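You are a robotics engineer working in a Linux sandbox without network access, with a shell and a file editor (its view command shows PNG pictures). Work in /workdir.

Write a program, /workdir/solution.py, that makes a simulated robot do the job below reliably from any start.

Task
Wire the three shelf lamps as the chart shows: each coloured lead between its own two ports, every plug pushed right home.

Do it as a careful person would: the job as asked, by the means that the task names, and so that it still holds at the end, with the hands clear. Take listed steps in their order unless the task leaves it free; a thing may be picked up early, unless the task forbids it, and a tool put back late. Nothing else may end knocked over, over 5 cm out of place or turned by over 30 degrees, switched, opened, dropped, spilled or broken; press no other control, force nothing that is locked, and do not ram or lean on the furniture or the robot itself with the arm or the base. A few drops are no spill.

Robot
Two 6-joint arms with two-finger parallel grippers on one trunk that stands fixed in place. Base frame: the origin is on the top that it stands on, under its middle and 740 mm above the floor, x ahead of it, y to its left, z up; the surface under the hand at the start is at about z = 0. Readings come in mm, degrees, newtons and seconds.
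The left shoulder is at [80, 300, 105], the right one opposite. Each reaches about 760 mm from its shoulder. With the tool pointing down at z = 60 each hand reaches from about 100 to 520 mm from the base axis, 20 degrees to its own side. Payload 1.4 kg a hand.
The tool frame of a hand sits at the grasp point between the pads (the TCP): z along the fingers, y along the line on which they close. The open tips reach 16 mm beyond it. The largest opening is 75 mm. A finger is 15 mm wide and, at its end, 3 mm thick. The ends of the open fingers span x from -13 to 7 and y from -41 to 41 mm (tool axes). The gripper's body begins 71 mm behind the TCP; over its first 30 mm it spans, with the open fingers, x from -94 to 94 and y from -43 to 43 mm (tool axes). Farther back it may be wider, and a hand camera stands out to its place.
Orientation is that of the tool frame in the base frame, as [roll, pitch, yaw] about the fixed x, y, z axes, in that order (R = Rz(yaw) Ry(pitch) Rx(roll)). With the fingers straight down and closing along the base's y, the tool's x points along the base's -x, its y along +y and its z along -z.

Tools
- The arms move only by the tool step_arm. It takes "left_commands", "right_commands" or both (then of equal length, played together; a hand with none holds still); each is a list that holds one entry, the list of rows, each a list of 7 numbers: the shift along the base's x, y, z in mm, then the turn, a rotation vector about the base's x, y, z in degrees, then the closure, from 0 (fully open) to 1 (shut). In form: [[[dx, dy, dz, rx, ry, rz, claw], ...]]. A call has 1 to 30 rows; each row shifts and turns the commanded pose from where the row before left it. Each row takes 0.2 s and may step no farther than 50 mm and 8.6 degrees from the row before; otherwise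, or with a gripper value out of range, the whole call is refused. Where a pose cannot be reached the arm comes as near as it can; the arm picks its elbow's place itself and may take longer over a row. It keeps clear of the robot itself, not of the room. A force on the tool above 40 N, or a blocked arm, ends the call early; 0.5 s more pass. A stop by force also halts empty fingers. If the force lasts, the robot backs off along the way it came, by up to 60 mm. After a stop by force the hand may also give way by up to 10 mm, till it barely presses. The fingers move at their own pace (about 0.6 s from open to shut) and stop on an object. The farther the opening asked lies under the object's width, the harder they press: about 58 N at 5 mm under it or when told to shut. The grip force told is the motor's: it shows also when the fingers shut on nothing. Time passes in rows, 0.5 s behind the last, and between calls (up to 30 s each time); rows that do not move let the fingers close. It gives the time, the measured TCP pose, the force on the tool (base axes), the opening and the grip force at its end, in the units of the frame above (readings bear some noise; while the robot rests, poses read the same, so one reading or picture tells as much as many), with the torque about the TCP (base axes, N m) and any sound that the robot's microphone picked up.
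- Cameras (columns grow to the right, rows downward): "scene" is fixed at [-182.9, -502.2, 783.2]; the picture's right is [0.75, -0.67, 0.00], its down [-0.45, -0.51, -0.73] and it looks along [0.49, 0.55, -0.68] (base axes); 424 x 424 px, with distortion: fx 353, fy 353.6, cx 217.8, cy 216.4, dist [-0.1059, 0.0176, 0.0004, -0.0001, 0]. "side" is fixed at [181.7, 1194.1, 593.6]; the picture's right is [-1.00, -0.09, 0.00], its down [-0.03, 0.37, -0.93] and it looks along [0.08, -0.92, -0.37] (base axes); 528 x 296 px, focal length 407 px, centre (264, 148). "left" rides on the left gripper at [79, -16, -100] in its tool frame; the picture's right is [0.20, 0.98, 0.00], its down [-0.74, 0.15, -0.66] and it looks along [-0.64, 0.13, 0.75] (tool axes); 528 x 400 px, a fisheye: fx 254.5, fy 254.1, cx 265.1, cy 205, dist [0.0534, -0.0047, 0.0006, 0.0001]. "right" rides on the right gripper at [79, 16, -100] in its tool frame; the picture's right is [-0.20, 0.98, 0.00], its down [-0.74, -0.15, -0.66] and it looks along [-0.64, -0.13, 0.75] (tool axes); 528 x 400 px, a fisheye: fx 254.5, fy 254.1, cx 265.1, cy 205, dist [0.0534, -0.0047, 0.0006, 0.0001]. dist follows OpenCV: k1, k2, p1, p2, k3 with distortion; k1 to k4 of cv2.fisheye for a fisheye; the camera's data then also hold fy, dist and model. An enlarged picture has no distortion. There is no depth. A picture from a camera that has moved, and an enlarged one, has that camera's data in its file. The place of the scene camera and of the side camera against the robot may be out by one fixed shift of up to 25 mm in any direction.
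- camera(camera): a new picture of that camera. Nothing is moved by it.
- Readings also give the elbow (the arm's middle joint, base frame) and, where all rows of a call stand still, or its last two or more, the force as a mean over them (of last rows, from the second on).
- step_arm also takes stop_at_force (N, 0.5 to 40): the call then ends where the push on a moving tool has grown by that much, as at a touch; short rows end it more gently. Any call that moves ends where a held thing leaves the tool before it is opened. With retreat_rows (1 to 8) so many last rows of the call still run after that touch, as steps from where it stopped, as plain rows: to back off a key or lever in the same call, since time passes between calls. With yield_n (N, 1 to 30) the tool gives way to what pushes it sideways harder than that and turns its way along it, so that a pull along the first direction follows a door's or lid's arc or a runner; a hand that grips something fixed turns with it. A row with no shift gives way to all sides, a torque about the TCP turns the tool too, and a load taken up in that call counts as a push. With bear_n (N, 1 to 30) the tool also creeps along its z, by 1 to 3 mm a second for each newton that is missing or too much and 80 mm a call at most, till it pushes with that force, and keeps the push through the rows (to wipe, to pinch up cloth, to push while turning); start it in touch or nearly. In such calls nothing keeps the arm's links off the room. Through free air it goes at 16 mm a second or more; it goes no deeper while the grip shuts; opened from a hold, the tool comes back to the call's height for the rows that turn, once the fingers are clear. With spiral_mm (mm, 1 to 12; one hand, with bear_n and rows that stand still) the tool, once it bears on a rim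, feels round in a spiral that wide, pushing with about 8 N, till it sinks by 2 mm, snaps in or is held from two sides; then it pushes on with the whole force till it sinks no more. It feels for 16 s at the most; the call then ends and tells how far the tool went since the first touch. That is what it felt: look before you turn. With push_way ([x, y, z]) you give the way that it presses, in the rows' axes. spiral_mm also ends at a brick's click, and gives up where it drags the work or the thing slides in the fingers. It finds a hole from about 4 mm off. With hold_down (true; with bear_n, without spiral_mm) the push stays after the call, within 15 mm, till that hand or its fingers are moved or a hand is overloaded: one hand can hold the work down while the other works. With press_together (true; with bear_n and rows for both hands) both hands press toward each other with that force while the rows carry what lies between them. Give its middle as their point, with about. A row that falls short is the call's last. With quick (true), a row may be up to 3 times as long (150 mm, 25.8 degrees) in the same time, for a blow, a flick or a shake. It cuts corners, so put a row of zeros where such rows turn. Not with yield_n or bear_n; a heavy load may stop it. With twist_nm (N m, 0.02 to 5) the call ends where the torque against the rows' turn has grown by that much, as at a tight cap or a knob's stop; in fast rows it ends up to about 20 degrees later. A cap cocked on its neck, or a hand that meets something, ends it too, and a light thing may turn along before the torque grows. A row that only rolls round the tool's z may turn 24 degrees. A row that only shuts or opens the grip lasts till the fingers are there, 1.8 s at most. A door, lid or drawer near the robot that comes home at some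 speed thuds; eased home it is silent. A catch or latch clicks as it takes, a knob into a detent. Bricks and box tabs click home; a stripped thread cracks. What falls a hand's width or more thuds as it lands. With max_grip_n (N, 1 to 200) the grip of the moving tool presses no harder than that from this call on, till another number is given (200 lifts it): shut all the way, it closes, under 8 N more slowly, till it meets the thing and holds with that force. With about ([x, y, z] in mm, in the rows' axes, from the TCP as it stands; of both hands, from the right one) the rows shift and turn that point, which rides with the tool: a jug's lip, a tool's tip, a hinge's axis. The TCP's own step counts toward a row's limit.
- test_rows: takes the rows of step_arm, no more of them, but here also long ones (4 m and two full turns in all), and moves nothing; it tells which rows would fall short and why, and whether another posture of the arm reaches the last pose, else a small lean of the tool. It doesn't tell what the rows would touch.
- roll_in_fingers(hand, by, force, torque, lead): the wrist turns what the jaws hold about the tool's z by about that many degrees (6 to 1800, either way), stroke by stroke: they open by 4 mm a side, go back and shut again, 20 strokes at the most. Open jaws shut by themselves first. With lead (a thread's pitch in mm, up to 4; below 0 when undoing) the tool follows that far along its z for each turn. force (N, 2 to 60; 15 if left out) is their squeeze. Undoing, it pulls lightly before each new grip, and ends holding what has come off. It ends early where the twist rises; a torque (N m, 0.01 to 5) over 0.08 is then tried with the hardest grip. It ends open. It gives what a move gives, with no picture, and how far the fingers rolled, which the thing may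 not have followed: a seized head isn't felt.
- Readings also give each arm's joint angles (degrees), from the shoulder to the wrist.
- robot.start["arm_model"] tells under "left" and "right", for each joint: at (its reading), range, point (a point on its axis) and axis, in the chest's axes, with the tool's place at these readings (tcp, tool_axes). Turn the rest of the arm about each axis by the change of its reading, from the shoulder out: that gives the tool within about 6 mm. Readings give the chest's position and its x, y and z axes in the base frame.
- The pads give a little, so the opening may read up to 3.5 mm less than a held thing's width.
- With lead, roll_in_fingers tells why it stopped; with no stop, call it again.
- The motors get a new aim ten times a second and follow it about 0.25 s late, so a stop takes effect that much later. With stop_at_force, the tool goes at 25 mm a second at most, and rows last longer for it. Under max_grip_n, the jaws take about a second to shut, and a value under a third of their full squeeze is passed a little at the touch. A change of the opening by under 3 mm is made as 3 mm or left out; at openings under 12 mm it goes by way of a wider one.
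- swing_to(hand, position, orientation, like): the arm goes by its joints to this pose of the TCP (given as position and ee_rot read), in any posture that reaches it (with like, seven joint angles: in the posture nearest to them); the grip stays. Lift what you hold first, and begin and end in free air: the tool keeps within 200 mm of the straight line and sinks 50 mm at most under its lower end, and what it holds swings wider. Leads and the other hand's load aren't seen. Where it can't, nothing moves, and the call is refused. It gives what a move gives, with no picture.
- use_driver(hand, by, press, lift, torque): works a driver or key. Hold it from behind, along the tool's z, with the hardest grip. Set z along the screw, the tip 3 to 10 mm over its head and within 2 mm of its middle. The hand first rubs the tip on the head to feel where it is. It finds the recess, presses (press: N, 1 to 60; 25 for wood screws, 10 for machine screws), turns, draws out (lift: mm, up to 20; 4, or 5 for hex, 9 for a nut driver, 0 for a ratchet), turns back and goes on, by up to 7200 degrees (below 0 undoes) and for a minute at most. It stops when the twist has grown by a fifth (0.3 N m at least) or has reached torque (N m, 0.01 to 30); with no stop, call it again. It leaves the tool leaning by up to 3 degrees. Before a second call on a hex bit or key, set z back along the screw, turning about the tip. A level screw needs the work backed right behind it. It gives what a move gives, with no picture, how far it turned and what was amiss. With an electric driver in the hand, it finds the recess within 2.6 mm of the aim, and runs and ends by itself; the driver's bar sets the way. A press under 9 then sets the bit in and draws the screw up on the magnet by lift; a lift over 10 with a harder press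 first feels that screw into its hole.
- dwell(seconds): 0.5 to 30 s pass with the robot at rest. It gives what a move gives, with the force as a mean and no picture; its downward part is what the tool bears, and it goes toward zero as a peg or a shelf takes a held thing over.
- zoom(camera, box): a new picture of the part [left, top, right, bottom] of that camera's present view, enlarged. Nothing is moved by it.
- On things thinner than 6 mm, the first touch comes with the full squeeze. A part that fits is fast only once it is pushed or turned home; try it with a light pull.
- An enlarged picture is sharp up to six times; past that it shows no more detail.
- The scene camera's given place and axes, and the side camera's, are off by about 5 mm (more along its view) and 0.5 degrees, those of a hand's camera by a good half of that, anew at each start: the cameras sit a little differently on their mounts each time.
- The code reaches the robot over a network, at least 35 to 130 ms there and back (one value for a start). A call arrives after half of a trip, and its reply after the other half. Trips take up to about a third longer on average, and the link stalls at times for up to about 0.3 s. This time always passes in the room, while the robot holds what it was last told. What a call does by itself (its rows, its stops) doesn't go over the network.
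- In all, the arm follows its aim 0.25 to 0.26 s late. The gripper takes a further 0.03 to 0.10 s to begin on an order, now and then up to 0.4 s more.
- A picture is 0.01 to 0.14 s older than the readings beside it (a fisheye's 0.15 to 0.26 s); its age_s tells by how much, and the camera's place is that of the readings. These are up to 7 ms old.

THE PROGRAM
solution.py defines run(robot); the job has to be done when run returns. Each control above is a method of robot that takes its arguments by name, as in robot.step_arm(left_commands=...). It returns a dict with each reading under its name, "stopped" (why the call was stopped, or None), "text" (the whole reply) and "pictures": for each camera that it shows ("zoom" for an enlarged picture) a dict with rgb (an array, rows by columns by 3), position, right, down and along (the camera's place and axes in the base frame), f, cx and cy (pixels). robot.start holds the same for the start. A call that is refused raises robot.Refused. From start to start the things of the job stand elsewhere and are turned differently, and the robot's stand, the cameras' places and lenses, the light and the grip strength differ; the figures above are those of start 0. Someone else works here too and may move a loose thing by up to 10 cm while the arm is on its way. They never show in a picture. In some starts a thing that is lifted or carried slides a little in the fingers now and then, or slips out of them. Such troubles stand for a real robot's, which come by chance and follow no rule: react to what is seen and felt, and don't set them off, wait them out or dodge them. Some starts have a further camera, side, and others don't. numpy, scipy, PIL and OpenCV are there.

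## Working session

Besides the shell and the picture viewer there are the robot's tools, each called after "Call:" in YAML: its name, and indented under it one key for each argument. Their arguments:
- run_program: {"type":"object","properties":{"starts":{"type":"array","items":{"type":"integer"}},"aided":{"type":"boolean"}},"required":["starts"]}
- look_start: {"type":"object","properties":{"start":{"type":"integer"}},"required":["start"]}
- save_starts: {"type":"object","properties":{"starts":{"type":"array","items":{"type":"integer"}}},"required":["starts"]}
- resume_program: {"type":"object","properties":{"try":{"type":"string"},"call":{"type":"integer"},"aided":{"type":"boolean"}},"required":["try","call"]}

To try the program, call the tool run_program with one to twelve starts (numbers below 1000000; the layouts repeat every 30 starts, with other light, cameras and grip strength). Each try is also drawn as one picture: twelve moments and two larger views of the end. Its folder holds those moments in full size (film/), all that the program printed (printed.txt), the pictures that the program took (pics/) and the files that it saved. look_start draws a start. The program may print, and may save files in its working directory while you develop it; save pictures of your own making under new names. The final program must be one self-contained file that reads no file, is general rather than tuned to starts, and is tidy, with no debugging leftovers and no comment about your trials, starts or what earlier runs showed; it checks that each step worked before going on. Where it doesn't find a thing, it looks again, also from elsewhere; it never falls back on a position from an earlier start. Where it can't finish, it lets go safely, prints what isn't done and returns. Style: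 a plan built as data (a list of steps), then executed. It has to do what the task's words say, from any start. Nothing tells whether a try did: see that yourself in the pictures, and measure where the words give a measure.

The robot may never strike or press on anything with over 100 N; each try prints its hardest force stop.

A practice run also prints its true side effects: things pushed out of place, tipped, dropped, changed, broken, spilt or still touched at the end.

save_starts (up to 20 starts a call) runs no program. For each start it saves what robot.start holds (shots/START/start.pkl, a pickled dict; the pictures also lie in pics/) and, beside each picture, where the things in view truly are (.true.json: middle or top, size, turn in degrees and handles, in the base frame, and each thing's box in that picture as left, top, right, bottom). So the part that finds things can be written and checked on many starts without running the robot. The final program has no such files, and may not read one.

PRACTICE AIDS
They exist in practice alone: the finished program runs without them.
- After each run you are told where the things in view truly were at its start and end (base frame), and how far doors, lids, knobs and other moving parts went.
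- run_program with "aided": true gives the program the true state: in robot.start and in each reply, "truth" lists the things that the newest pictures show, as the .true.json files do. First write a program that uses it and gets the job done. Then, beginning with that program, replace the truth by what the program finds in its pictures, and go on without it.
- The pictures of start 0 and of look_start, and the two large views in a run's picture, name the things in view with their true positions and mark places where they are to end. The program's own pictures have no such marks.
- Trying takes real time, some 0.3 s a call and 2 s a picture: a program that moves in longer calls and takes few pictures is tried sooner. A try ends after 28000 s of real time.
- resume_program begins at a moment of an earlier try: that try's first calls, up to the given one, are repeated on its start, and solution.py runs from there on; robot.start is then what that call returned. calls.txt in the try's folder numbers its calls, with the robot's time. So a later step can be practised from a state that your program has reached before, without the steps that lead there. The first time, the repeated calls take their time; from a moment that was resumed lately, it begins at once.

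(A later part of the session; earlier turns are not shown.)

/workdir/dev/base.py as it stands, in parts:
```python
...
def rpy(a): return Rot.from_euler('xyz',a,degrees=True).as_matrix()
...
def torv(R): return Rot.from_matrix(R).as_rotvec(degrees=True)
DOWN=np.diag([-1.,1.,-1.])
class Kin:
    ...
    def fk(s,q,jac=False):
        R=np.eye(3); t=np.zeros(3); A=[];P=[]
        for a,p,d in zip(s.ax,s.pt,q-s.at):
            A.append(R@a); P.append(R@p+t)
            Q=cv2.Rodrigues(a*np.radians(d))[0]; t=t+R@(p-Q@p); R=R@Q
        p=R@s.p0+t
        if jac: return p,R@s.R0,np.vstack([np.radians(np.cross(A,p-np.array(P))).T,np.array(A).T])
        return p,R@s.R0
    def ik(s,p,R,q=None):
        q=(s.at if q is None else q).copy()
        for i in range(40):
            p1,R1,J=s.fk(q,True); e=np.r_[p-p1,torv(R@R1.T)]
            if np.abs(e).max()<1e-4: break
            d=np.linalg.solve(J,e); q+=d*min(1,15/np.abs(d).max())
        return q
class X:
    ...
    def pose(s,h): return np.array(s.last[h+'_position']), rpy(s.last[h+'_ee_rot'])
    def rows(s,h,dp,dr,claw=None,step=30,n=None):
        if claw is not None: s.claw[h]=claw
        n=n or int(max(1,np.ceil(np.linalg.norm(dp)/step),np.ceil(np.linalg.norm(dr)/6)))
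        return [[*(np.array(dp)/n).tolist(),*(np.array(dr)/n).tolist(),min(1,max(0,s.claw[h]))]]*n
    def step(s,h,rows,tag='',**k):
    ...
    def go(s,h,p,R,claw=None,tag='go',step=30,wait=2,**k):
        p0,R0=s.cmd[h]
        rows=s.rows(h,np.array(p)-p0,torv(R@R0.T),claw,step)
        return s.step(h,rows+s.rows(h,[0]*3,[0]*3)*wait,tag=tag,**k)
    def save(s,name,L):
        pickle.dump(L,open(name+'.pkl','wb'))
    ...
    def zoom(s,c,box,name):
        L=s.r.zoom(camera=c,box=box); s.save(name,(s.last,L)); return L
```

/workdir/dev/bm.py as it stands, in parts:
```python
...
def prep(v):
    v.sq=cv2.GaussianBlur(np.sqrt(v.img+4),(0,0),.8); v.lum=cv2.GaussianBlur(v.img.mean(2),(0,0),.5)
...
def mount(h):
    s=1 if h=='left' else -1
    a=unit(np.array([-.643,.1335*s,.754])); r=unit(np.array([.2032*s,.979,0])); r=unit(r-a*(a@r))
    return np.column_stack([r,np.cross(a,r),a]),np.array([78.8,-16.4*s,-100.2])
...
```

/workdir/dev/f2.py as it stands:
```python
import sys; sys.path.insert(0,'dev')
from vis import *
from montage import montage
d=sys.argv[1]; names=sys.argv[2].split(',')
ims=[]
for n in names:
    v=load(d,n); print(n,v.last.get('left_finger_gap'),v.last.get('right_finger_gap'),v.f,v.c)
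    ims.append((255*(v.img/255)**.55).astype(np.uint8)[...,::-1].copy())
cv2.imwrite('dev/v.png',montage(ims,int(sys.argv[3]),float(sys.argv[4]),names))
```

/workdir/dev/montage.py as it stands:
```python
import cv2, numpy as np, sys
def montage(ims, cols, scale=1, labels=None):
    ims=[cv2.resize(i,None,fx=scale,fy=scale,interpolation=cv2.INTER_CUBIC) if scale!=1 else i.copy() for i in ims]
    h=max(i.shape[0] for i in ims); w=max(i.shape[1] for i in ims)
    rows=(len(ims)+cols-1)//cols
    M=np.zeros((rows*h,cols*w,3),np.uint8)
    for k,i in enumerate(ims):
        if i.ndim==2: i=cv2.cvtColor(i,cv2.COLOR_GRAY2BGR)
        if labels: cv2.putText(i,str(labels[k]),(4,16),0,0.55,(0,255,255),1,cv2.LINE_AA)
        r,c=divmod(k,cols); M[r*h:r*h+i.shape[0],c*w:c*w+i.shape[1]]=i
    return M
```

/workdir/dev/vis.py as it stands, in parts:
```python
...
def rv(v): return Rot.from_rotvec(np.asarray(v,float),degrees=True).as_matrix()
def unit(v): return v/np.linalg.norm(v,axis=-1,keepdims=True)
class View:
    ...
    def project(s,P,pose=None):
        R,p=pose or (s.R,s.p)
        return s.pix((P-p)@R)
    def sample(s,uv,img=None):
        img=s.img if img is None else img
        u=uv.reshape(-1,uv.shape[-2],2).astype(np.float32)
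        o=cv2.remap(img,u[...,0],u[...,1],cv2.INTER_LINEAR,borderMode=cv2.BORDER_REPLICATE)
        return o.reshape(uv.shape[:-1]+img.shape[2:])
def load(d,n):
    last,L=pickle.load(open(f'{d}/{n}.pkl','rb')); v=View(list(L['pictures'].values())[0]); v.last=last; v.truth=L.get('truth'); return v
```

View /workdir/dev/v.png

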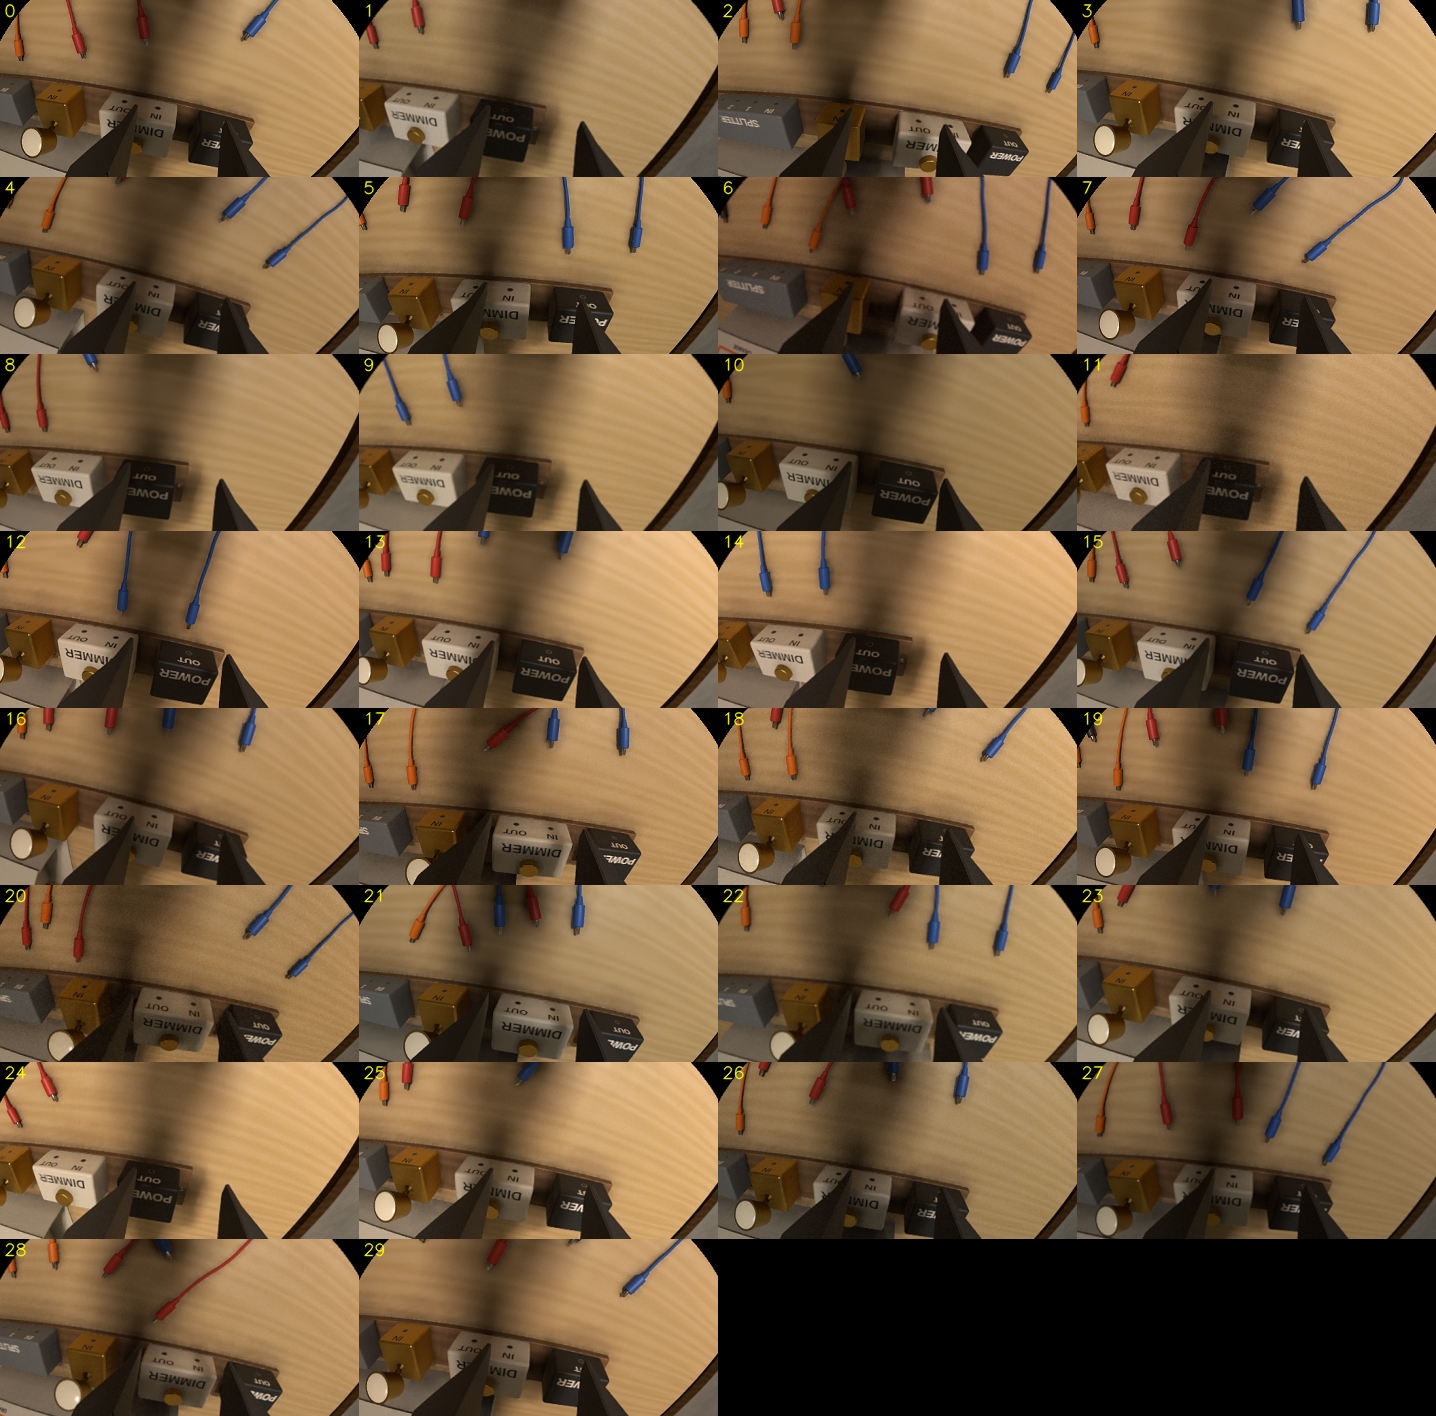

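```bash
cd /workdir; python3 dev/f2.py runs/009_start0 left0a,left0b,left2a,left2b 2 .9
```

```text
left0a 75.0 75.0 [254.5 254.1] [265.1 205. ]
left0b 75.0 75.0 [690.5 690.5] [267.3 248.1]
left2a 11.7 75.0 [254.5 254.1] [265.1 205. ]
left2b 11.7 75.0 [690.5 690.5] [267.3 248.1]
```

View /workdir/dev/v.png

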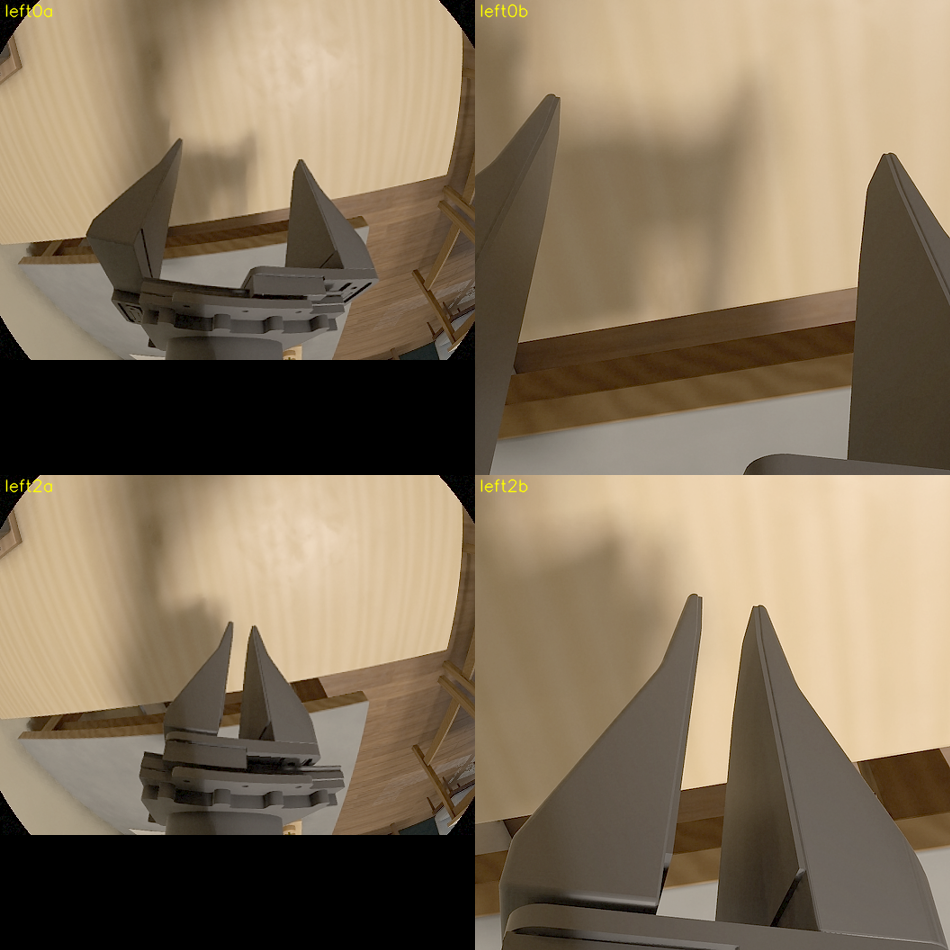

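```bash
cd /workdir; cat > dev/f8.py <<'E'
import sys; sys.path.insert(0,'dev')
from bm import *
np.set_printoptions(precision=2,suppress=True,linewidth=200)
# vertices: D,B,A,A2,K,E,C
V0=np.array([[-55,0,-45],[-6,0,18],[6,0,18],[6,2.5,18],[7,6.5,-6],[8,23,-44],[7,0,-55.]])
def samples(V,gap,h):
    cy=mount(h)[1][1]; out=[]
    for s in(-1,1):
        inner=(gap/2-s*cy)>1
        ed=[(0,1,.3,.95,10),(1,2,.2,.8,3)] if inner else [(6,2,.2,.97,12)]
        if abs(gap/2-s*cy)<6: ed=[]
        ed+=[(2,3,.3,.7,3),(3,4,.1,.85,8),(4,5,.1,.7,8)]
        for a,b,t0,t1,n in ed:
            A,B=(V[[a,b]]+[0,gap/2,0])*[1,s,1]
            for t in np.linspace(t0,t1,n): out.append((*(A+t*(B-A)),*(B-A),s))
    return np.array(out)
def meas(v,V,gap,h,x,L):
    R,p=mount(h); po=(R@rv(x[3:]),p+x[:3]); S=samples(V,gap,h); uv=v.project(S[:,:3],po)
    t=unit(v.project(S[:,:3]+S[:,3:6]*.001,po)-uv); n=np.stack([t[:,1],-t[:,0]],1)*-S[:,6:]
    L=L*v.f[0]/254; s=np.arange(-L-1,L+1.01,.25)
    pr=v.sample(uv[:,None]+s[None,:,None]*n[:,None],v.lum); g=pr[:,4:]-pr[:,:-4]; s=s[2:-2]
    k=(g*np.exp(-.5*(s/L)**2)).argmax(1); i=np.arange(len(k))
    ok=(g[i,k]>4)&(uv>5).all(1)&(uv[:,0]<v.img.shape[1]-5)&(uv[:,1]<v.img.shape[0]-5)&(k>0)&(k<len(s)-1)
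    return ok,uv+s[k,None]*n,n
def res(v,V,gap,h,x,M):
    R,p=mount(h); po=(R@rv(x[3:]),p+x[:3]); ok,uv,n=M
    return ((v.project(samples(V,gap,h)[:,:3],po)-uv)*n).sum(1)[ok]*254/v.f[0]
sets=[]
for d in('runs/009_start0','runs/009_start3'):
    for h in('left','right'):
        vs=[]
        for i,g in enumerate((75,30,12)):
            for c in 'ab':
                v=load(d,f'{h}{i}{c}'); prep(v); vs.append((v,g))
        sets.append((h,vs))
for s in range(30):
    st=pickle.load(open(f'shots/{s}/start.pkl','rb'))
    for h in('left','right'):
        v=View(st['pictures'][h]); prep(v); sets.append((h,[(v,75)]))
X=np.zeros((len(sets),6)); V=V0.copy()
def fitx(k,Ls):
    h,vs=sets[k]
    for L in Ls:
        Ms=[meas(v,V,g,h,X[k],L) for v,g in vs]
        f=lambda x:np.concatenate([res(v,V,g,h,x,M) for (v,g),M in zip(vs,Ms)]+[x[:3]*.1,x[3:]*1.])
        r=least_squares(f,X[k],loss='cauchy',f_scale=L/8); X[k]=r.x
    return np.median(np.abs(r.fun[:-6])),len(r.fun)-6
free=np.ones((7,3),bool); free[[0,1,2,6],1]=False
for k in range(4): print(fitx(k,(14,10,6,4)),X[k])
for it,L in enumerate((5,4,3,2,2)):
    Ms=[[meas(v,V,g,sets[k][0],X[k],L) for v,g in sets[k][1]] for k in range(4)]
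    def f(y):
        W=V.copy(); W[free]=y[24:]
        o=[res(v,W,g,sets[k][0],y[6*k:6*k+6],M) for k in range(4) for (v,g),M in zip(sets[k][1],Ms[k])]
        return np.concatenate(o+[(y[:24].reshape(4,6)*[.1,.1,.1,1,1,1]).ravel(),(W-V0).ravel()*.03,[(W[2,0]-W[3,0])*3,(W[2,2]-W[3,2])*3,(W[2,2]-W[1,2])]])
    r=least_squares(f,np.r_[X[:4].ravel(),V[free]],loss='cauchy',f_scale=L/8); X[:4]=r.x[:24].reshape(4,6); V[free]=r.x[24:]
    print(np.median(np.abs(r.fun)))
print(V); print(X[:4])
E_=[fitx(k,(14,10,6,4,2)) for k in range(4,len(sets))]
for j in(0,1): print(np.median(X[4+j::2],0),X[4+j::2].mean(0),X[4+j::2].std(0))
print(X[4:6],X[10:12]); print(np.array(E_).T)
pickle.dump((V,X),open('dev/fing.pkl','wb'))
E
python3 dev/f8.py
```

```text
(np.float64(1.222593333699859), 146) [ -2.06  12.33 -23.78   7.66  -4.94   2.54]
(np.float64(1.053376691880657), 110) [  3.94  45.71   7.83  -4.39 -18.9   -2.3 ]
(np.float64(0.9540722015902767), 139) [-11.4   12.28 -14.39   9.17  -4.66   2.12]
(np.float64(0.41861771166386297), 69) [-25.24 -25.29   9.69  15.06   7.63   7.85]
0.6199376687215368
0.7429883674073817
0.42074465314278897
0.26236142205800883
0.29181787035946066
[[-41.8    0.   -42.88]
 [ -5.74   0.    12.45]
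 [  6.78   0.    12.53]
 [  6.77   0.18  12.54]
 [ -1.19  -1.09   7.88]
 [  9.96  14.   -29.27]
 [  6.86   0.     6.8 ]]
[[  0.74  -6.2   -8.8    0.05   1.9   -0.23]
 [ 39.23  39.14  88.08 -48.12 -15.18  -0.13]
 [ -1.28  -5.32   1.25  -2.94   1.46  -0.61]
 [-62.   -14.62 -19.81  29.45   0.13   0.06]]
[ 0.36 -0.1  -3.86 -0.    0.02 -0.01] [ 0.82 -0.22 -2.2  -0.33  0.21 -0.01] [7.61 4.47 7.14 3.47 1.31 2.76]
[-2.78 -0.63 -1.72  0.01  0.01  0.05] [-3.08 -0.62 -0.08 -0.49  0.01  0.42] [12.37  3.29 11.13  5.75  0.03  5.25]
[[-1.47 -2.2  -8.34 -0.06 -0.01  2.81]
 [-6.98 -1.66  0.69  0.01 -0.01 -1.34]] [[-3.1   0.54  2.46 -0.05  0.02  2.59]
 [-6.14 -4.65  7.27  0.05  0.    7.11]]
[[ 0.2   0.58  0.23  0.21  0.14  0.4   0.38  0.19  0.27  0.19  0.4   0.17  0.14  0.37  0.52  0.07  0.04  0.2   0.3   0.04  0.26  0.12  0.39  0.59  0.19  0.26  0.44  0.57  0.27  0.06  0.08  0.61
   0.18  0.13  0.33  0.32  0.6   0.13  0.38  0.15  0.2   0.34  0.47  0.23  0.99  0.17  0.11  0.49  0.14  0.12  0.36  0.13  0.18  0.27  0.18  0.12  0.21  0.07  0.03  0.07]
 [25.   20.   21.   23.   21.   19.   27.   26.   22.   17.   30.   18.   21.   16.   26.   14.   21.   16.   17.   18.   25.   21.   20.   19.   22.   17.   21.   19.   22.   21.   20.   18.
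  15.   18.   35.   19.   27.   10.   26.   26.   26.   19.   28.   17.   27.   21.   25.   26.   21.   12.   22.    8.   28.   18.   22.    9.   29.   15.   21.   17.  ]]
```

```bash
cd /workdir; python3 - <<'E'
s=open('dev/f8.py').read()
s=s.replace("*-S[:,6:]","*S[:,6:]")
s=s.replace("np.concatenate([res(v,V,g,h,x,M) for (v,g),M in zip(vs,Ms)]+[x[:3]*.1,x[3:]*1.])","np.concatenate([rob(res(v,V,g,h,x,M),L/6) for (v,g),M in zip(vs,Ms)]+[x[:3]*.15,x[3:]*2.])")
s=s.replace(",loss='cauchy',f_scale=L/8","").replace("o=[res(v,W,g,sets[k][0],y[6*k:6*k+6],M)","o=[rob(res(v,W,g,sets[k][0],y[6*k:6*k+6],M),L/6)").replace("[.1,.1,.1,1,1,1]","[.15,.15,.15,2,2,2]")
s=s.replace("def samples","def rob(e,c): return np.sign(e)*c*np.sqrt(np.log1p((e/c)**2))\ndef samples").replace("print(np.array(E_).T)","print(np.array(E_).mean(0))")
open('dev/f8.py','w').write(s)
E
python3 dev/f8.py
```

```text
(np.float64(0.37115589339057037), 312) [ 5.91 -2.03  2.47 -2.82 -0.27  0.14]
(np.float64(0.4324863893884645), 306) [-0.9  -3.21 13.11 -1.9   0.27 -0.19]
(np.float64(0.42901153964819105), 312) [-1.36 -0.19  7.5  -2.24 -0.64 -0.14]
(np.float64(0.35642494103988936), 334) [ 5.09  1.29 12.52 -2.59  0.42  0.15]
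0.22358696954164367
0.23613588280174358
0.22755615580149868
0.20554121239253678
0.215578618209638
[[-50.64   0.   -49.16]
 [ -4.54   0.    13.98]
 [  7.68   0.    13.76]
 [  7.9    2.73  13.92]
 [  8.02   7.6  -13.62]
 [  8.22  20.42 -44.39]
 [-15.4    0.   -44.87]]
[[ 3.5  -2.   -6.5  -0.38  0.02  0.23]
 [-3.08 -2.89  4.51  0.54 -0.22 -0.25]
 [-2.99 -0.3  -0.75 -0.13 -0.31 -0.11]
 [ 3.04  1.4   3.31 -0.05  0.07  0.07]]
[ 2.13 -0.52 -2.81 -0.05  0.04  0.08] [ 1.78 -0.32 -2.81 -0.04  0.05  0.05] [2.45 1.94 4.34 0.1  0.06 0.19]
[ 1.66 -0.18 -1.07 -0.   -0.08 -0.02] [ 1.87  0.21 -0.94  0.   -0.07 -0.03] [2.47 1.76 2.37 0.08 0.05 0.12]
[[ 3.17 -2.2  -6.89 -0.17  0.18  0.28]
 [-2.57 -2.83  5.73  0.16 -0.14 -0.14]] [[-3.07 -0.99 -1.25 -0.05  0.02 -0.05]
 [ 2.56  1.6   3.14  0.11 -0.04  0.03]]
[ 0.19 47.62]
```

```bash
cd /workdir; cat dev/base.py > solution.py; cat >> solution.py <<'E'
D0=np.array([.3,.8,.8,1.1,.8,.85])
def run(robot):
    x=X(robot); out=[]; rng=np.random.default_rng(0)
    for h,y in (('left',150),('right',-330)):
        K=x.kin[h]; R=rv([0,-33,0])@DOWN; P=np.array([340,y,70.])
        x.go(h,[320,y,120],R,.8,tag=None); x.go(h,P,R,tag=None)
        q0=K.ik(P,R); s=np.sign(K.ik(P+[10,0,0],R,q0)-q0)
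        print(h,np.round(q0,1),np.round(K.ik(P+[10,0,0],R,q0)-q0,2))
        def play(qs,tag,goal):
            p,Rc=x.cmd[h]; rows=[]
            for q in qs:
                p1,R1=K.fk(q); rows.append([*(p1-p).tolist(),*torv(R1@Rc.T).tolist(),.8]); p,Rc=p1,R1
            x.step(h,rows,tag=None); pp,RR=x.pose(h); out.append((h,tag,goal,qs[-1],K.ik(pp,RR,q0),pp,x.last[h+'_contact_force']))
        for k in range(8):
            g=K.ik(P+rng.uniform(-3,3,3),R,q0)
            play([g+a*D0 for a in np.repeat([2.2,-1.9,1.6,-1.4,1.25,-1.1,1,-.9,.8,-.6,0],2)],'dither2',g)
        for k in range(8):
            g=K.ik(P+rng.uniform(-3,3,3),R,q0)
            play([g+a*D0 for a in np.r_[np.linspace(2.4,.6,24)*(-1)**np.arange(24),0]],'dither1',g)
        for n in (3,8,20):
            for k in range(8):
                o=rng.uniform(-3,3,3); g=K.ik(P+o,R,q0); b=K.ik(P+o-[15,0,0],R,q0); b=np.where(np.abs(b-g)<.8,g-.8*s,b)
                play([b-s*D0]*4+[b+s*D0+(g-b)*t for t in np.arange(n+1)/n]+[g+s*D0],f'ff{n}',g)
        for sg in (1,-1):
            g=q0-sg*2; play([g]*3,'pre',g)
            for k in range(26):
                g=q0+sg*(-1.5+.15*k); play([g],f'ramp{sg}',g)
        x.go(h,[320,np.sign(y)*300,120],R,tag=None)
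    x.save('out',out)
E
```

```text
(no output)
```

Call:
run_program:
  starts: [0]

```text
start 0: the program crashed; ended at 4 s after 3 calls; force stops 0; side effects: none; picture: runs/010_start0/film.png
truly, at the start (base frame, mm): red lead middle [256.0, 151.0, 3.0]; red barrel plug middle [349.0, 230.0, 7.0], turned -71.0 degrees; red barrel plug middle [378.0, 145.0, 7.0], turned -71.0 degrees; blue lead middle [191.0, 348.0, 3.0]; blue barrel plug middle [313.0, 355.0, 7.0], turned -109.0 degrees; blue barrel plug middle [284.0, 269.0, 7.0], turned -109.0 degrees; yellow lead middle [240.0, -303.0, 3.0]; yellow barrel plug middle [362.0, -291.0, 7.0], turned -106.0 degrees; yellow barrel plug middle [337.0, -378.0, 7.0], turned -106.0 degrees; black lead middle [187.0, 9.0, 4.0]; black barrel plug middle [309.0, -5.0, 7.0], turned -116.0 degrees; black barrel plug middle [267.0, -83.0, 7.0], turned -118.0 degrees; orange lead middle [273.0, -13.0, 3.0]; orange barrel plug middle [389.0, 28.0, 7.0], turned -93.0 degrees; orange barrel plug middle [385.0, -62.0, 7.0], turned -93.0 degrees; wiring chart middle [633.0, -34.0, 178.0], turned -92.0 degrees
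truly, at the end (base frame, mm): red lead middle [256.0, 151.0, 3.0]; red barrel plug middle [349.0, 230.0, 7.0], turned -71.0 degrees; red barrel plug middle [378.0, 145.0, 7.0], turned -71.0 degrees; blue lead middle [191.0, 348.0, 3.0]; blue barrel plug middle [313.0, 355.0, 7.0], turned -109.0 degrees; blue barrel plug middle [284.0, 269.0, 7.0], turned -109.0 degrees; yellow lead middle [240.0, -303.0, 3.0]; yellow barrel plug middle [362.0, -291.0, 7.0], turned -106.0 degrees; yellow barrel plug middle [337.0, -378.0, 7.0], turned -106.0 degrees; black lead middle [187.0, 9.0, 4.0]; black barrel plug middle [309.0, -5.0, 7.0], turned -116.0 degrees; black barrel plug middle [267.0, -83.0, 7.0], turned -118.0 degrees; orange lead middle [273.0, -13.0, 3.0]; orange barrel plug middle [389.0, 28.0, 7.0], turned -93.0 degrees; orange barrel plug middle [385.0, -62.0, 7.0], turned -93.0 degrees; wiring chart middle [633.0, -34.0, 178.0], turned -92.0 degrees
left [ 33.5  -5.7 125.4  31.9 107.5  29.1] [-1.13  1.81 -1.6  -0.52 -0.54 -1.04]
Traceback (most recent call last):
  File "solution.py", line 73, in run
    play([g+a*D0 for a in np.repeat([2.2,-1.9,1.6,-1.4,1.25,-1.1,1,-.9,.8,-.6,0],2)],'dither2',g)
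    ~~~~^^^^^^^^^^^^^^^^^^^^^^^^^^^^^^^^^^^^^^^^^^^^^^^^^^^^^^^^^^^^^^^^^^^^^^^^^^^^^^^^^^^^^^^^^
  File "solution.py", line 70, in play
    x.step(h,rows,tag=None); pp,RR=x.pose(h); out.append((h,tag,goal,qs[-1],K.ik(pp,RR,q0),pp,x.last[h+'_contact_force']))
    ~~~~~~^^^^^^^^^^^^^^^^^
  File "solution.py", line 40, in step
    L=s.last=s.r.step_arm(**{h+'_commands':[rows]},**k)
             ~~~~~~~~~~~~^^^^^^^^^^^^^^^^^^^^^^^^^^^^^^
Refused: row 3 steps farther than a row can; nothing moved
```

```bash
cd /workdir; sed -i 's/\[2.2,-1.9,1.6,-1.4,1.25,-1.1,1,-.9,.8,-.6,0\]/[1.5,-1.4,1.3,-1.2,1.1,-1.0,.9,-.8,.7,-.6,0]/; s/np.linspace(2.4,.6,24)/np.linspace(1.5,.6,24)/; s/g+a\*D0 for/g+a*D0*[1,1,-1,1,1,1] for/g' solution.py; tail -22 solution.py | grep dither
```

```text
            play([g+a*D0*[1,1,-1,1,1,1] for a in np.repeat([1.5,-1.4,1.3,-1.2,1.1,-1.0,.9,-.8,.7,-.6,0],2)],'dither2',g)
            play([g+a*D0*[1,1,-1,1,1,1] for a in np.r_[np.linspace(1.5,.6,24)*(-1)**np.arange(24),0]],'dither1',g)
```

Call:
run_program:
  starts: [0]

```text
start 0: the program ran to its end; ended at 461 s after 194 calls; force stops 0; side effects: none; picture: runs/011_start0/film.png
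truly, at the start (base frame, mm): red lead middle [256.0, 151.0, 3.0]; red barrel plug middle [349.0, 230.0, 7.0], turned -71.0 degrees; red barrel plug middle [378.0, 145.0, 7.0], turned -71.0 degrees; blue lead middle [191.0, 348.0, 3.0]; blue barrel plug middle [313.0, 355.0, 7.0], turned -109.0 degrees; blue barrel plug middle [284.0, 269.0, 7.0], turned -109.0 degrees; yellow lead middle [240.0, -303.0, 3.0]; yellow barrel plug middle [362.0, -291.0, 7.0], turned -106.0 degrees; yellow barrel plug middle [337.0, -378.0, 7.0], turned -106.0 degrees; black lead middle [187.0, 9.0, 4.0]; black barrel plug middle [309.0, -5.0, 7.0], turned -116.0 degrees; black barrel plug middle [267.0, -83.0, 7.0], turned -118.0 degrees; orange lead middle [273.0, -13.0, 3.0]; orange barrel plug middle [389.0, 28.0, 7.0], turned -93.0 degrees; orange barrel plug middle [385.0, -62.0, 7.0], turned -93.0 degrees; wiring chart middle [633.0, -34.0, 178.0], turned -92.0 degrees
truly, at the end (base frame, mm): red lead middle [256.0, 151.0, 3.0]; red barrel plug middle [349.0, 230.0, 7.0], turned -71.0 degrees; red barrel plug middle [378.0, 145.0, 7.0], turned -71.0 degrees; blue lead middle [191.0, 348.0, 3.0]; blue barrel plug middle [313.0, 355.0, 7.0], turned -109.0 degrees; blue barrel plug middle [284.0, 269.0, 7.0], turned -109.0 degrees; yellow lead middle [240.0, -303.0, 3.0]; yellow barrel plug middle [362.0, -291.0, 7.0], turned -106.0 degrees; yellow barrel plug middle [337.0, -378.0, 7.0], turned -106.0 degrees; black lead middle [187.0, 9.0, 4.0]; black barrel plug middle [309.0, -5.0, 7.0], turned -116.0 degrees; black barrel plug middle [267.0, -83.0, 7.0], turned -118.0 degrees; orange lead middle [273.0, -13.0, 3.0]; orange barrel plug middle [389.0, 28.0, 7.0],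 turned -93.0 degrees; orange barrel plug middle [385.0, -62.0, 7.0], turned -93.0 degrees; wiring chart middle [633.0, -34.0, 178.0], turned -92.0 degrees
left [ 33.5  -5.7 125.4  31.9 107.5  29.1] [-1.13  1.81 -1.6  -0.52 -0.54 -1.04]
right [ -7.6 -16.8 134.8  29.2  85.9  -6.3] [ 0.32  2.41 -1.7  -0.72  0.17  0.27]
```

```bash
cd /workdir; cat > dev/an2.py <<'E'
import sys; sys.path.insert(0,'dev')
from base import *
np.set_printoptions(precision=2,suppress=True,linewidth=200)
st=pickle.load(open('shots/0/start.pkl','rb')); out=pickle.load(open(sys.argv[1]+'/out.pkl','rb'))
for h in('left','right'):
    K=Kin(st,h)
    for t in dict.fromkeys(o[1] for o in out):
        O=[o for o in out if o[0]==h and o[1]==t]
        if t=='pre': continue
        e=np.array([o[4]-o[2] for o in O]); ep=np.array([o[5]-K.fk(o[2])[0] for o in O])
        if t.startswith('ramp'):
            if h=='left' and t=='ramp1': print(np.c_[e,ep][8:])
            e=e[14:]; ep=ep[14:]
        print(h,t,'q',e.mean(0),e.std(0),'p',ep.mean(0),ep.std(0))
E
python3 dev/an2.py runs/011_start0
```

```text
left dither2 q [ 0.04  0.29  0.09 -0.02  0.18  0.  ] [0.09 0.08 0.14 0.19 0.1  0.13] p [-0.33  0.57 -1.89] [0.51 0.6  0.7 ]
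left dither1 q [-0.07  0.11  0.06  0.14  0.19 -0.02] [0.07 0.33 0.34 0.32 0.07 0.11] p [-0.31  1.33 -0.99] [1.25 0.95 1.4 ]
left ff3 q [ 0.01 -0.2   0.64  0.1   0.15 -0.  ] [0.16 0.23 0.31 0.29 0.12 0.24] p [-2.82  2.37 -2.63] [0.71 0.77 0.73]
left ff8 q [ 0.05 -0.17  0.34  0.63  0.1   0.09] [0.11 0.17 0.17 0.15 0.17 0.09] p [-3.51  2.23 -1.88] [0.79 0.46 0.38]
left ff20 q [-0.24  0.73 -0.65  0.6  -0.26 -0.08] [0.17 0.49 0.49 0.26 0.18 0.11] p [ 0.7   0.31 -1.11] [1.82 0.92 0.66]
[[-0.88  1.2  -2.35 -0.11 -0.98 -0.66 10.89 -3.94  6.85]
 [-0.92  1.08 -2.5  -0.28 -1.13 -0.8  12.09 -4.86  8.53]
 [-0.75  0.92 -2.67 -0.37 -1.22 -0.85 12.6  -6.7  10.4 ]
 [-0.78  0.75 -2.76 -0.5  -1.25 -0.79 13.51 -7.35 11.95]
 [-0.84  0.58 -2.8  -0.46 -1.33 -0.87 13.73 -7.31 12.89]
 [-1.02  0.48 -2.75 -0.58 -1.41 -0.96 14.35 -6.79 13.22]
 [-1.05  0.36 -2.88 -0.71 -1.42 -0.99 15.48 -7.37 14.63]
 [-0.98  0.39 -2.92 -0.66 -1.55 -1.22 15.11 -7.97 14.42]
 [-0.99  0.2  -2.58 -0.73 -1.41 -0.93 14.24 -7.18 13.6 ]
 [-1.    0.5  -2.63 -0.7  -1.54 -1.08 14.08 -7.4  12.06]
 [-0.85  0.82 -2.89 -0.51 -1.09 -0.94 14.62 -7.44 11.62]
 [-0.97  0.54 -2.76 -0.48 -1.11 -1.05 14.47 -6.59 12.25]
 [-1.1   0.48 -2.65 -0.6  -1.23 -1.25 14.61 -6.14 11.97]
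 [-1.07  0.6  -2.6  -0.27 -1.2  -0.97 13.17 -5.62 10.58]
 [-1.15  0.46 -2.75 -0.39 -1.28 -0.95 14.42 -6.3  12.07]
 [-1.23  0.47 -2.79 -0.56 -1.41 -1.14 15.18 -6.69 12.24]
 [-1.05  0.38 -2.94 -0.52 -1.34 -1.37 15.44 -7.7  13.4 ]
 [-1.08  0.34 -2.6  -0.66 -1.29 -1.25 14.6  -6.92 11.84]]
left ramp1 q [-1.04  0.46 -2.75 -0.57 -1.32 -1.1 ] [0.09 0.15 0.13 0.13 0.14 0.14] p [14.62 -6.94 12.56] [0.62 0.67 1.15]
left ramp-1 q [-0.03  2.64 -0.66  1.87  0.49  0.82] [0.15 0.14 0.19 0.09 0.13 0.13] p [ -3.64   3.5  -13.01] [0.63 0.68 1.1 ]
right dither2 q [ 0.13  0.07  0.13 -0.03  0.17  0.11] [0.14 0.1  0.19 0.17 0.1  0.13] p [-0.56  0.29 -1.04] [0.59 0.6  0.82]
right dither1 q [ 0.28  0.17  0.14 -0.06  0.36  0.25] [0.14 0.19 0.46 0.28 0.2  0.2 ] p [-0.52  0.59 -1.54] [1.35 0.58 1.5 ]
right ff3 q [0.09 0.09 0.57 0.07 0.08 0.27] [0.21 0.2  0.23 0.21 0.16 0.25] p [-3.2   0.84 -3.89] [0.83 0.85 0.83]
right ff8 q [-0.08  0.45  0.39  0.09 -0.11  0.04] [0.14 0.24 0.18 0.13 0.13 0.14] p [-2.62  0.32 -4.46] [0.61 0.41 0.62]
right ff20 q [-0.23  1.01 -0.25 -0.03  0.11  0.41] [0.15 0.3  0.38 0.23 0.19 0.24] p [ 0.58 -1.22 -3.11] [1.61 0.53 0.91]
right ramp1 q [-0.65  0.33 -1.63 -1.38 -0.55 -0.09] [0.17 0.13 0.16 0.12 0.17 0.21] p [13.63 -3.12  9.71] [0.89 0.53 0.79]
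right ramp-1 q [0.44 2.35 0.08 0.91 1.64 1.37] [0.21 0.09 0.14 0.19 0.16 0.13] p [ -5.09  -0.71 -13.46] [1.16 0.7  0.63]
```

```bash
cd /workdir; sed -n 20,22p runs/011_start0/calls.txt | cut -c1-400; python3 - <<'E'
import sys; sys.path.insert(0,'dev')
from base import *
np.set_printoptions(precision=2,suppress=True,linewidth=200)
st=pickle.load(open('shots/0/start.pkl','rb')); out=pickle.load(open('runs/011_start0/out.pkl','rb'))
K=Kin(st,'right')
for o in [o for o in out if o[0]=='right'][:50]:
    print(o[1],o[4]-o[2],o[5]-K.fk(o[2])[0],o[6])
E
```

```text
20 93.9 s step_arm
21 96.3 s step_arm
22 98.8 s step_arm
dither2 [ 0.11  0.05 -0.07  0.1   0.21  0.  ] [-0.07 -0.08  0.  ] [-0.2, -0.8, 0.5]
dither2 [ 0.    0.22  0.02 -0.05  0.12 -0.01] [-0.07 -0.35 -1.05] [1.0, 1.4, 0.5]
dither2 [ 0.22  0.01  0.28 -0.22  0.28  0.26] [-0.53  0.54 -1.35] [0.8, 0.5, 0.4]
dither2 [ 0.2  -0.11  0.2   0.19  0.14  0.14] [-1.63  0.88 -1.02] [0.2, -0.9, -0.1]
dither2 [ 0.12  0.01  0.34 -0.26  0.13  0.18] [-0.66  0.44 -1.63] [-1.3, -0.5, -1.1]
dither2 [-0.01  0.09  0.26 -0.05  0.02 -0.03] [-1.18 -0.01 -1.86] [-0.1, -1.5, -1.9]
dither2 [ 0.42  0.16  0.23 -0.12  0.36  0.33] [-0.65  1.38 -1.92] [0.7, -0.2, -0.4]
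dither2 [-0.03  0.14 -0.26  0.21  0.09 -0.03] [ 0.34 -0.49  0.53] [0.4, -0.8, -0.1]
dither1 [ 0.07  0.33 -0.28  0.23  0.17  0.04] [ 0.26 -0.16 -0.26] [0.7, -1.5, 0.4]
dither1 [ 0.39 -0.05  0.59 -0.38  0.34  0.49] [-1.34  1.51 -2.68] [-2.5, 1.4, -1.7]
dither1 [ 0.3   0.37 -0.53  0.41  0.45  0.32] [0.84 0.31 0.73] [2.3, -0.3, 1.4]
dither1 [ 0.37 -0.03  0.66 -0.19  0.51  0.36] [-2.52  0.96 -3.52] [-1.1, -0.3, -1.9]
dither1 [ 0.44  0.    0.57 -0.13  0.59  0.34] [-2.26  1.04 -3.19] [-1.1, 1.8, -1.3]
dither1 [ 0.22  0.48 -0.45  0.12  0.44  0.17] [ 1.44 -0.28  0.22] [2.3, 1.1, 1.5]
dither1 [ 0.06  0.09  0.25 -0.13 -0.06 -0.13] [-0.73  0.44 -1.65] [-1.8, -0.8, -0.5]
dither1 [ 0.4   0.18  0.31 -0.44  0.48  0.42] [ 0.15  0.88 -1.98] [0.5, -0.1, -1.7]
ff3 [0.26 0.1  0.2  0.38 0.23 0.51] [-2.49  1.34 -2.27] [-4.6, -0.8, -1.6]
ff3 [0.38 0.05 0.45 0.27 0.36 0.69] [-3.27  1.8  -3.3 ] [-4.1, -1.3, -1.8]
ff3 [-0.24  0.15  0.36  0.2  -0.05 -0.08] [-2.78 -0.77 -3.11] [-4.5, -1.8, -1.8]
ff3 [-0.16  0.26  0.69 -0.33 -0.12 -0.  ] [-2.35 -0.15 -4.69] [-5.0, -0.3, -2.7]
ff3 [0.17 0.03 0.71 0.05 0.24 0.34] [-3.76  0.92 -4.35] [-4.5, -0.5, -2.1]
ff3 [ 0.29  0.32  0.56 -0.08  0.1   0.45] [-2.62  1.81 -4.6 ] [-5.1, -1.2, -1.5]
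ff3 [ 0.03  0.18  0.65 -0.01 -0.05  0.06] [-3.27  0.74 -4.57] [-4.7, -0.1, -2.0]
ff3 [ 0.   -0.37  0.99  0.1  -0.06  0.2 ] [-5.07  1.04 -4.26] [-4.8, 0.0, -1.6]
ff8 [-0.31  0.08  0.7  -0.05 -0.21  0.1 ] [-3.44 -0.33 -4.39] [-4.8, -0.8, -2.3]
ff8 [-0.01  0.23  0.49  0.09  0.01  0.27] [-2.93  0.56 -4.04] [-5.0, -0.9, -2.2]
ff8 [-0.27  0.55  0.38  0.   -0.23  0.04] [-2.37 -0.34 -4.72] [-5.1, -0.8, -1.1]
ff8 [-0.07  0.53  0.21  0.28 -0.17  0.12] [-2.53  0.56 -4.07] [-4.7, -0.1, -0.8]
ff8 [-0.09  0.32  0.48  0.13 -0.2  -0.22] [-3.07  0.39 -4.47] [-4.9, -1.3, -1.6]
ff8 [-0.1   0.48  0.53  0.02 -0.19 -0.08] [-3.03  0.4  -5.26] [-5.1, -0.3, -1.6]
ff8 [ 0.08  0.44  0.15  0.32 -0.05  0.  ] [-2.26  0.87 -3.38] [-5.0, -0.5, -1.8]
ff8 [ 0.13  0.95  0.18 -0.04  0.15  0.11] [-1.36  0.47 -5.37] [-4.8, -0.6, -1.6]
ff20 [0.06 0.62 0.19 0.17 0.25 0.15] [-2.04 -0.03 -4.28] [-4.7, -1.3, -1.5]
ff20 [-0.41  0.62  0.44 -0.34 -0.23  0.12] [-1.5  -1.09 -4.86] [-3.9, -0.4, -1.4]
ff20 [-0.19  1.   -0.37  0.26  0.13  0.27] [ 0.06 -1.12 -2.81] [-4.6, -0.4, -1.6]
ff20 [-0.25  0.88 -0.28 -0.01  0.11  0.51] [ 0.7  -1.28 -2.38] [-4.3, -1.2, -1.8]
ff20 [-0.22  0.92 -0.26 -0.17  0.07  0.46] [ 1.26 -1.11 -2.47] [-5.0, -1.2, -1.7]
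ff20 [-0.44  1.3  -0.67  0.29 -0.05  0.32] [ 1.24 -1.94 -2.44] [-5.4, -0.5, -2.1]
ff20 [-0.3   1.18 -0.27 -0.33  0.14  0.55] [ 1.64 -1.67 -3.28] [-4.3, -0.8, -2.5]
ff20 [-0.08  1.54 -0.8  -0.09  0.47  0.9 ] [ 3.25 -1.53 -2.33] [-5.4, -0.8, -0.5]
pre [-0.05  2.14  0.13  0.9   1.2   1.12] [ -5.01  -2.07 -13.04] [0.6, 1.3, -3.0]
ramp1 [-0.28  1.64 -0.37  0.39  0.74  0.68] [-0.73 -2.98 -6.4 ] [0.1, -1.0, -2.4]
ramp1 [-0.38  1.51 -0.54  0.24  0.56  0.49] [ 0.63 -3.34 -4.44] [-0.8, -0.5, -0.4]
ramp1 [-0.43  1.34 -0.65  0.04  0.62  0.5 ] [ 1.91 -3.99 -2.59] [-1.2, -1.3, -1.5]
ramp1 [-0.49  1.17 -0.83 -0.05  0.47  0.34] [ 3.19 -4.13 -0.45] [2.0, -2.0, -0.2]
ramp1 [-0.47  1.02 -0.94 -0.25  0.3   0.17] [ 4.6  -3.87  1.27] [0.2, -1.6, -0.3]
ramp1 [-0.66  0.89 -1.08 -0.41  0.03 -0.02] [ 5.91 -4.41  3.08] [-0.9, 0.1, 0.4]
ramp1 [-0.39  0.8  -1.31 -0.46  0.08  0.09] [ 7.44 -3.24  4.97] [-0.7, -2.1, -0.3]
ramp1 [-0.42  0.65 -1.39 -0.68 -0.06 -0.05] [ 8.79 -3.26  6.55] [-1.7, -1.6, 1.3]
ramp1 [-0.59  0.49 -1.49 -0.86 -0.32 -0.22] [10.04 -3.68  8.21] [-1.3, -1.1, 1.4]
```

```bash
cd /workdir; python3 - <<'E'
import sys; sys.path.insert(0,'dev')
from base import *
np.set_printoptions(precision=3,suppress=True,linewidth=200)
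st=pickle.load(open('shots/0/start.pkl','rb')); log=pickle.load(open('runs/008_start0/log.pkl','rb'))
for h in('left','right'):
    K=Kin(st,h); A=[];T=[]
    for hh,tag,c,L in log:
        if hh!=h: continue
        q=K.ik(np.array(L[h+'_position']),rpy(L[h+'_ee_rot']),np.array(L[h+'_joint angles'])[[0,1,3,4,5,6]]); qc=K.ik(*c,q)
        J=K.fk(q,True)[2]; tau=J[:3].T@np.array(L[h+'_contact_force'])*180/np.pi/1000+J[3:].T@np.array(L[h+'_wrist_torque'])
        A.append(qc-q);T.append(tau)
    A=np.array(A);T=np.array(T); print(h,len(A))
    for j in range(6):
        p=np.polyfit(A[:,j],T[:,j],1); print(j,'Nm/deg',p,'Nm/rad',p[0]*57.3,'res',np.std(T[:,j]-np.polyval(p,A[:,j])).round(3),'lag range',A[:,j].min().round(2),A[:,j].max().round(2))
E
```

```text
left 74
0 Nm/deg [-0.4    0.009] Nm/rad -22.930962688596573 res 0.259 lag range -0.68 0.63
1 Nm/deg [0.108 0.185] Nm/rad 6.199764867326405 res 0.571 lag range -1.74 1.76
2 Nm/deg [-1.427 -0.352] Nm/rad -81.77221252648727 res 0.766 lag range -1.87 1.47
3 Nm/deg [ 0.043 -0.103] Nm/rad 2.4502769066219563 res 0.97 lag range -1.95 1.53
4 Nm/deg [-0.06  -0.022] Nm/rad -3.4167809528014064 res 0.14 lag range -1.12 1.11
5 Nm/deg [-0.082 -0.003] Nm/rad -4.689892024346471 res 0.119 lag range -1.43 1.22
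right 74
0 Nm/deg [-0.689 -0.046] Nm/rad -39.500465747969066 res 0.251 lag range -0.68 0.79
1 Nm/deg [0.23 0.25] Nm/rad 13.204883757793937 res 0.628 lag range -1.73 2.11
2 Nm/deg [-1.564 -0.22 ] Nm/rad -89.60774482171526 res 0.702 lag range -2.56 1.36
3 Nm/deg [0.158 0.013] Nm/rad 9.037053796352607 res 1.006 lag range -1.8 1.99
4 Nm/deg [-0.031  0.015] Nm/rad -1.753017134451057 res 0.153 lag range -1.31 1.54
5 Nm/deg [-0.098 -0.017] Nm/rad -5.611711753838549 res 0.126 lag range -1.39 1.24
```

```bash
cd /workdir; python3 - <<'E'
s=open('dev/base.py').read()
s+='''    def play(s,h,poses,claw=None,tag=None,**k):
        if claw is not None: s.claw[h]=claw
        p,R=s.cmd[h]; rows=[]
        for p1,R1 in poses:
            d=np.round(p1-p,1); w=np.round(torv(R1@R.T),1); rows.append([*d.tolist(),*w.tolist(),s.claw[h]]); p=p+d; R=rv(w)@R
        return s.step(h,rows,tag=tag,**k)
'''
open('dev/base.py','w').write(s)
E
cat dev/base.py > solution.py; cat >> solution.py <<'E'
D0=np.array([.3,.8,.8,1.1,.8,.85])
def run(robot):
    x=X(robot); h='left'; K=x.kin[h]; R=rv([0,-33,0])@DOWN; P=np.array([400,242,52.])
    x.go(h,[340,242,110],R,1,tag=None); x.go(h,P,R,tag=None); q0=K.ik(P,R)
    def dith(): x.play(h,[K.fk(q0+a*D0*[1,1,-1,1,1,1]) for a in np.repeat([1.5,-1.4,1.3,-1.2,1.1,-1.0,.9,-.8,.7,-.6,0],2)],tag='dith')
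    dith()
    for k in range(6):
        x.play(h,[(P-[15*(1-t),0,0],R) for t in np.r_[0,np.arange(21)/20]])
    dith()
    for k in range(1,16):
        L=x.play(h,[(P+[6*k,0,0],R)]*3,tag='push')
        if np.linalg.norm(L[h+'_contact_force'])>28 or L['stopped']: break
    x.zoom('side',[100,100,230,230],'s0')
    x.go(h,P-[30,0,0],R); 
    x.go(h,[370,300,40],R)
    for k in range(1,16):
        L=x.play(h,[(np.array([370,300,30-6*k]),R)]*3,tag='down')
        if np.linalg.norm(L[h+'_contact_force'])>20 or L['stopped']: break
    x.go(h,[370,300,80],R)
    x.save('log',x.log)
E
```

```text
(no output)
```

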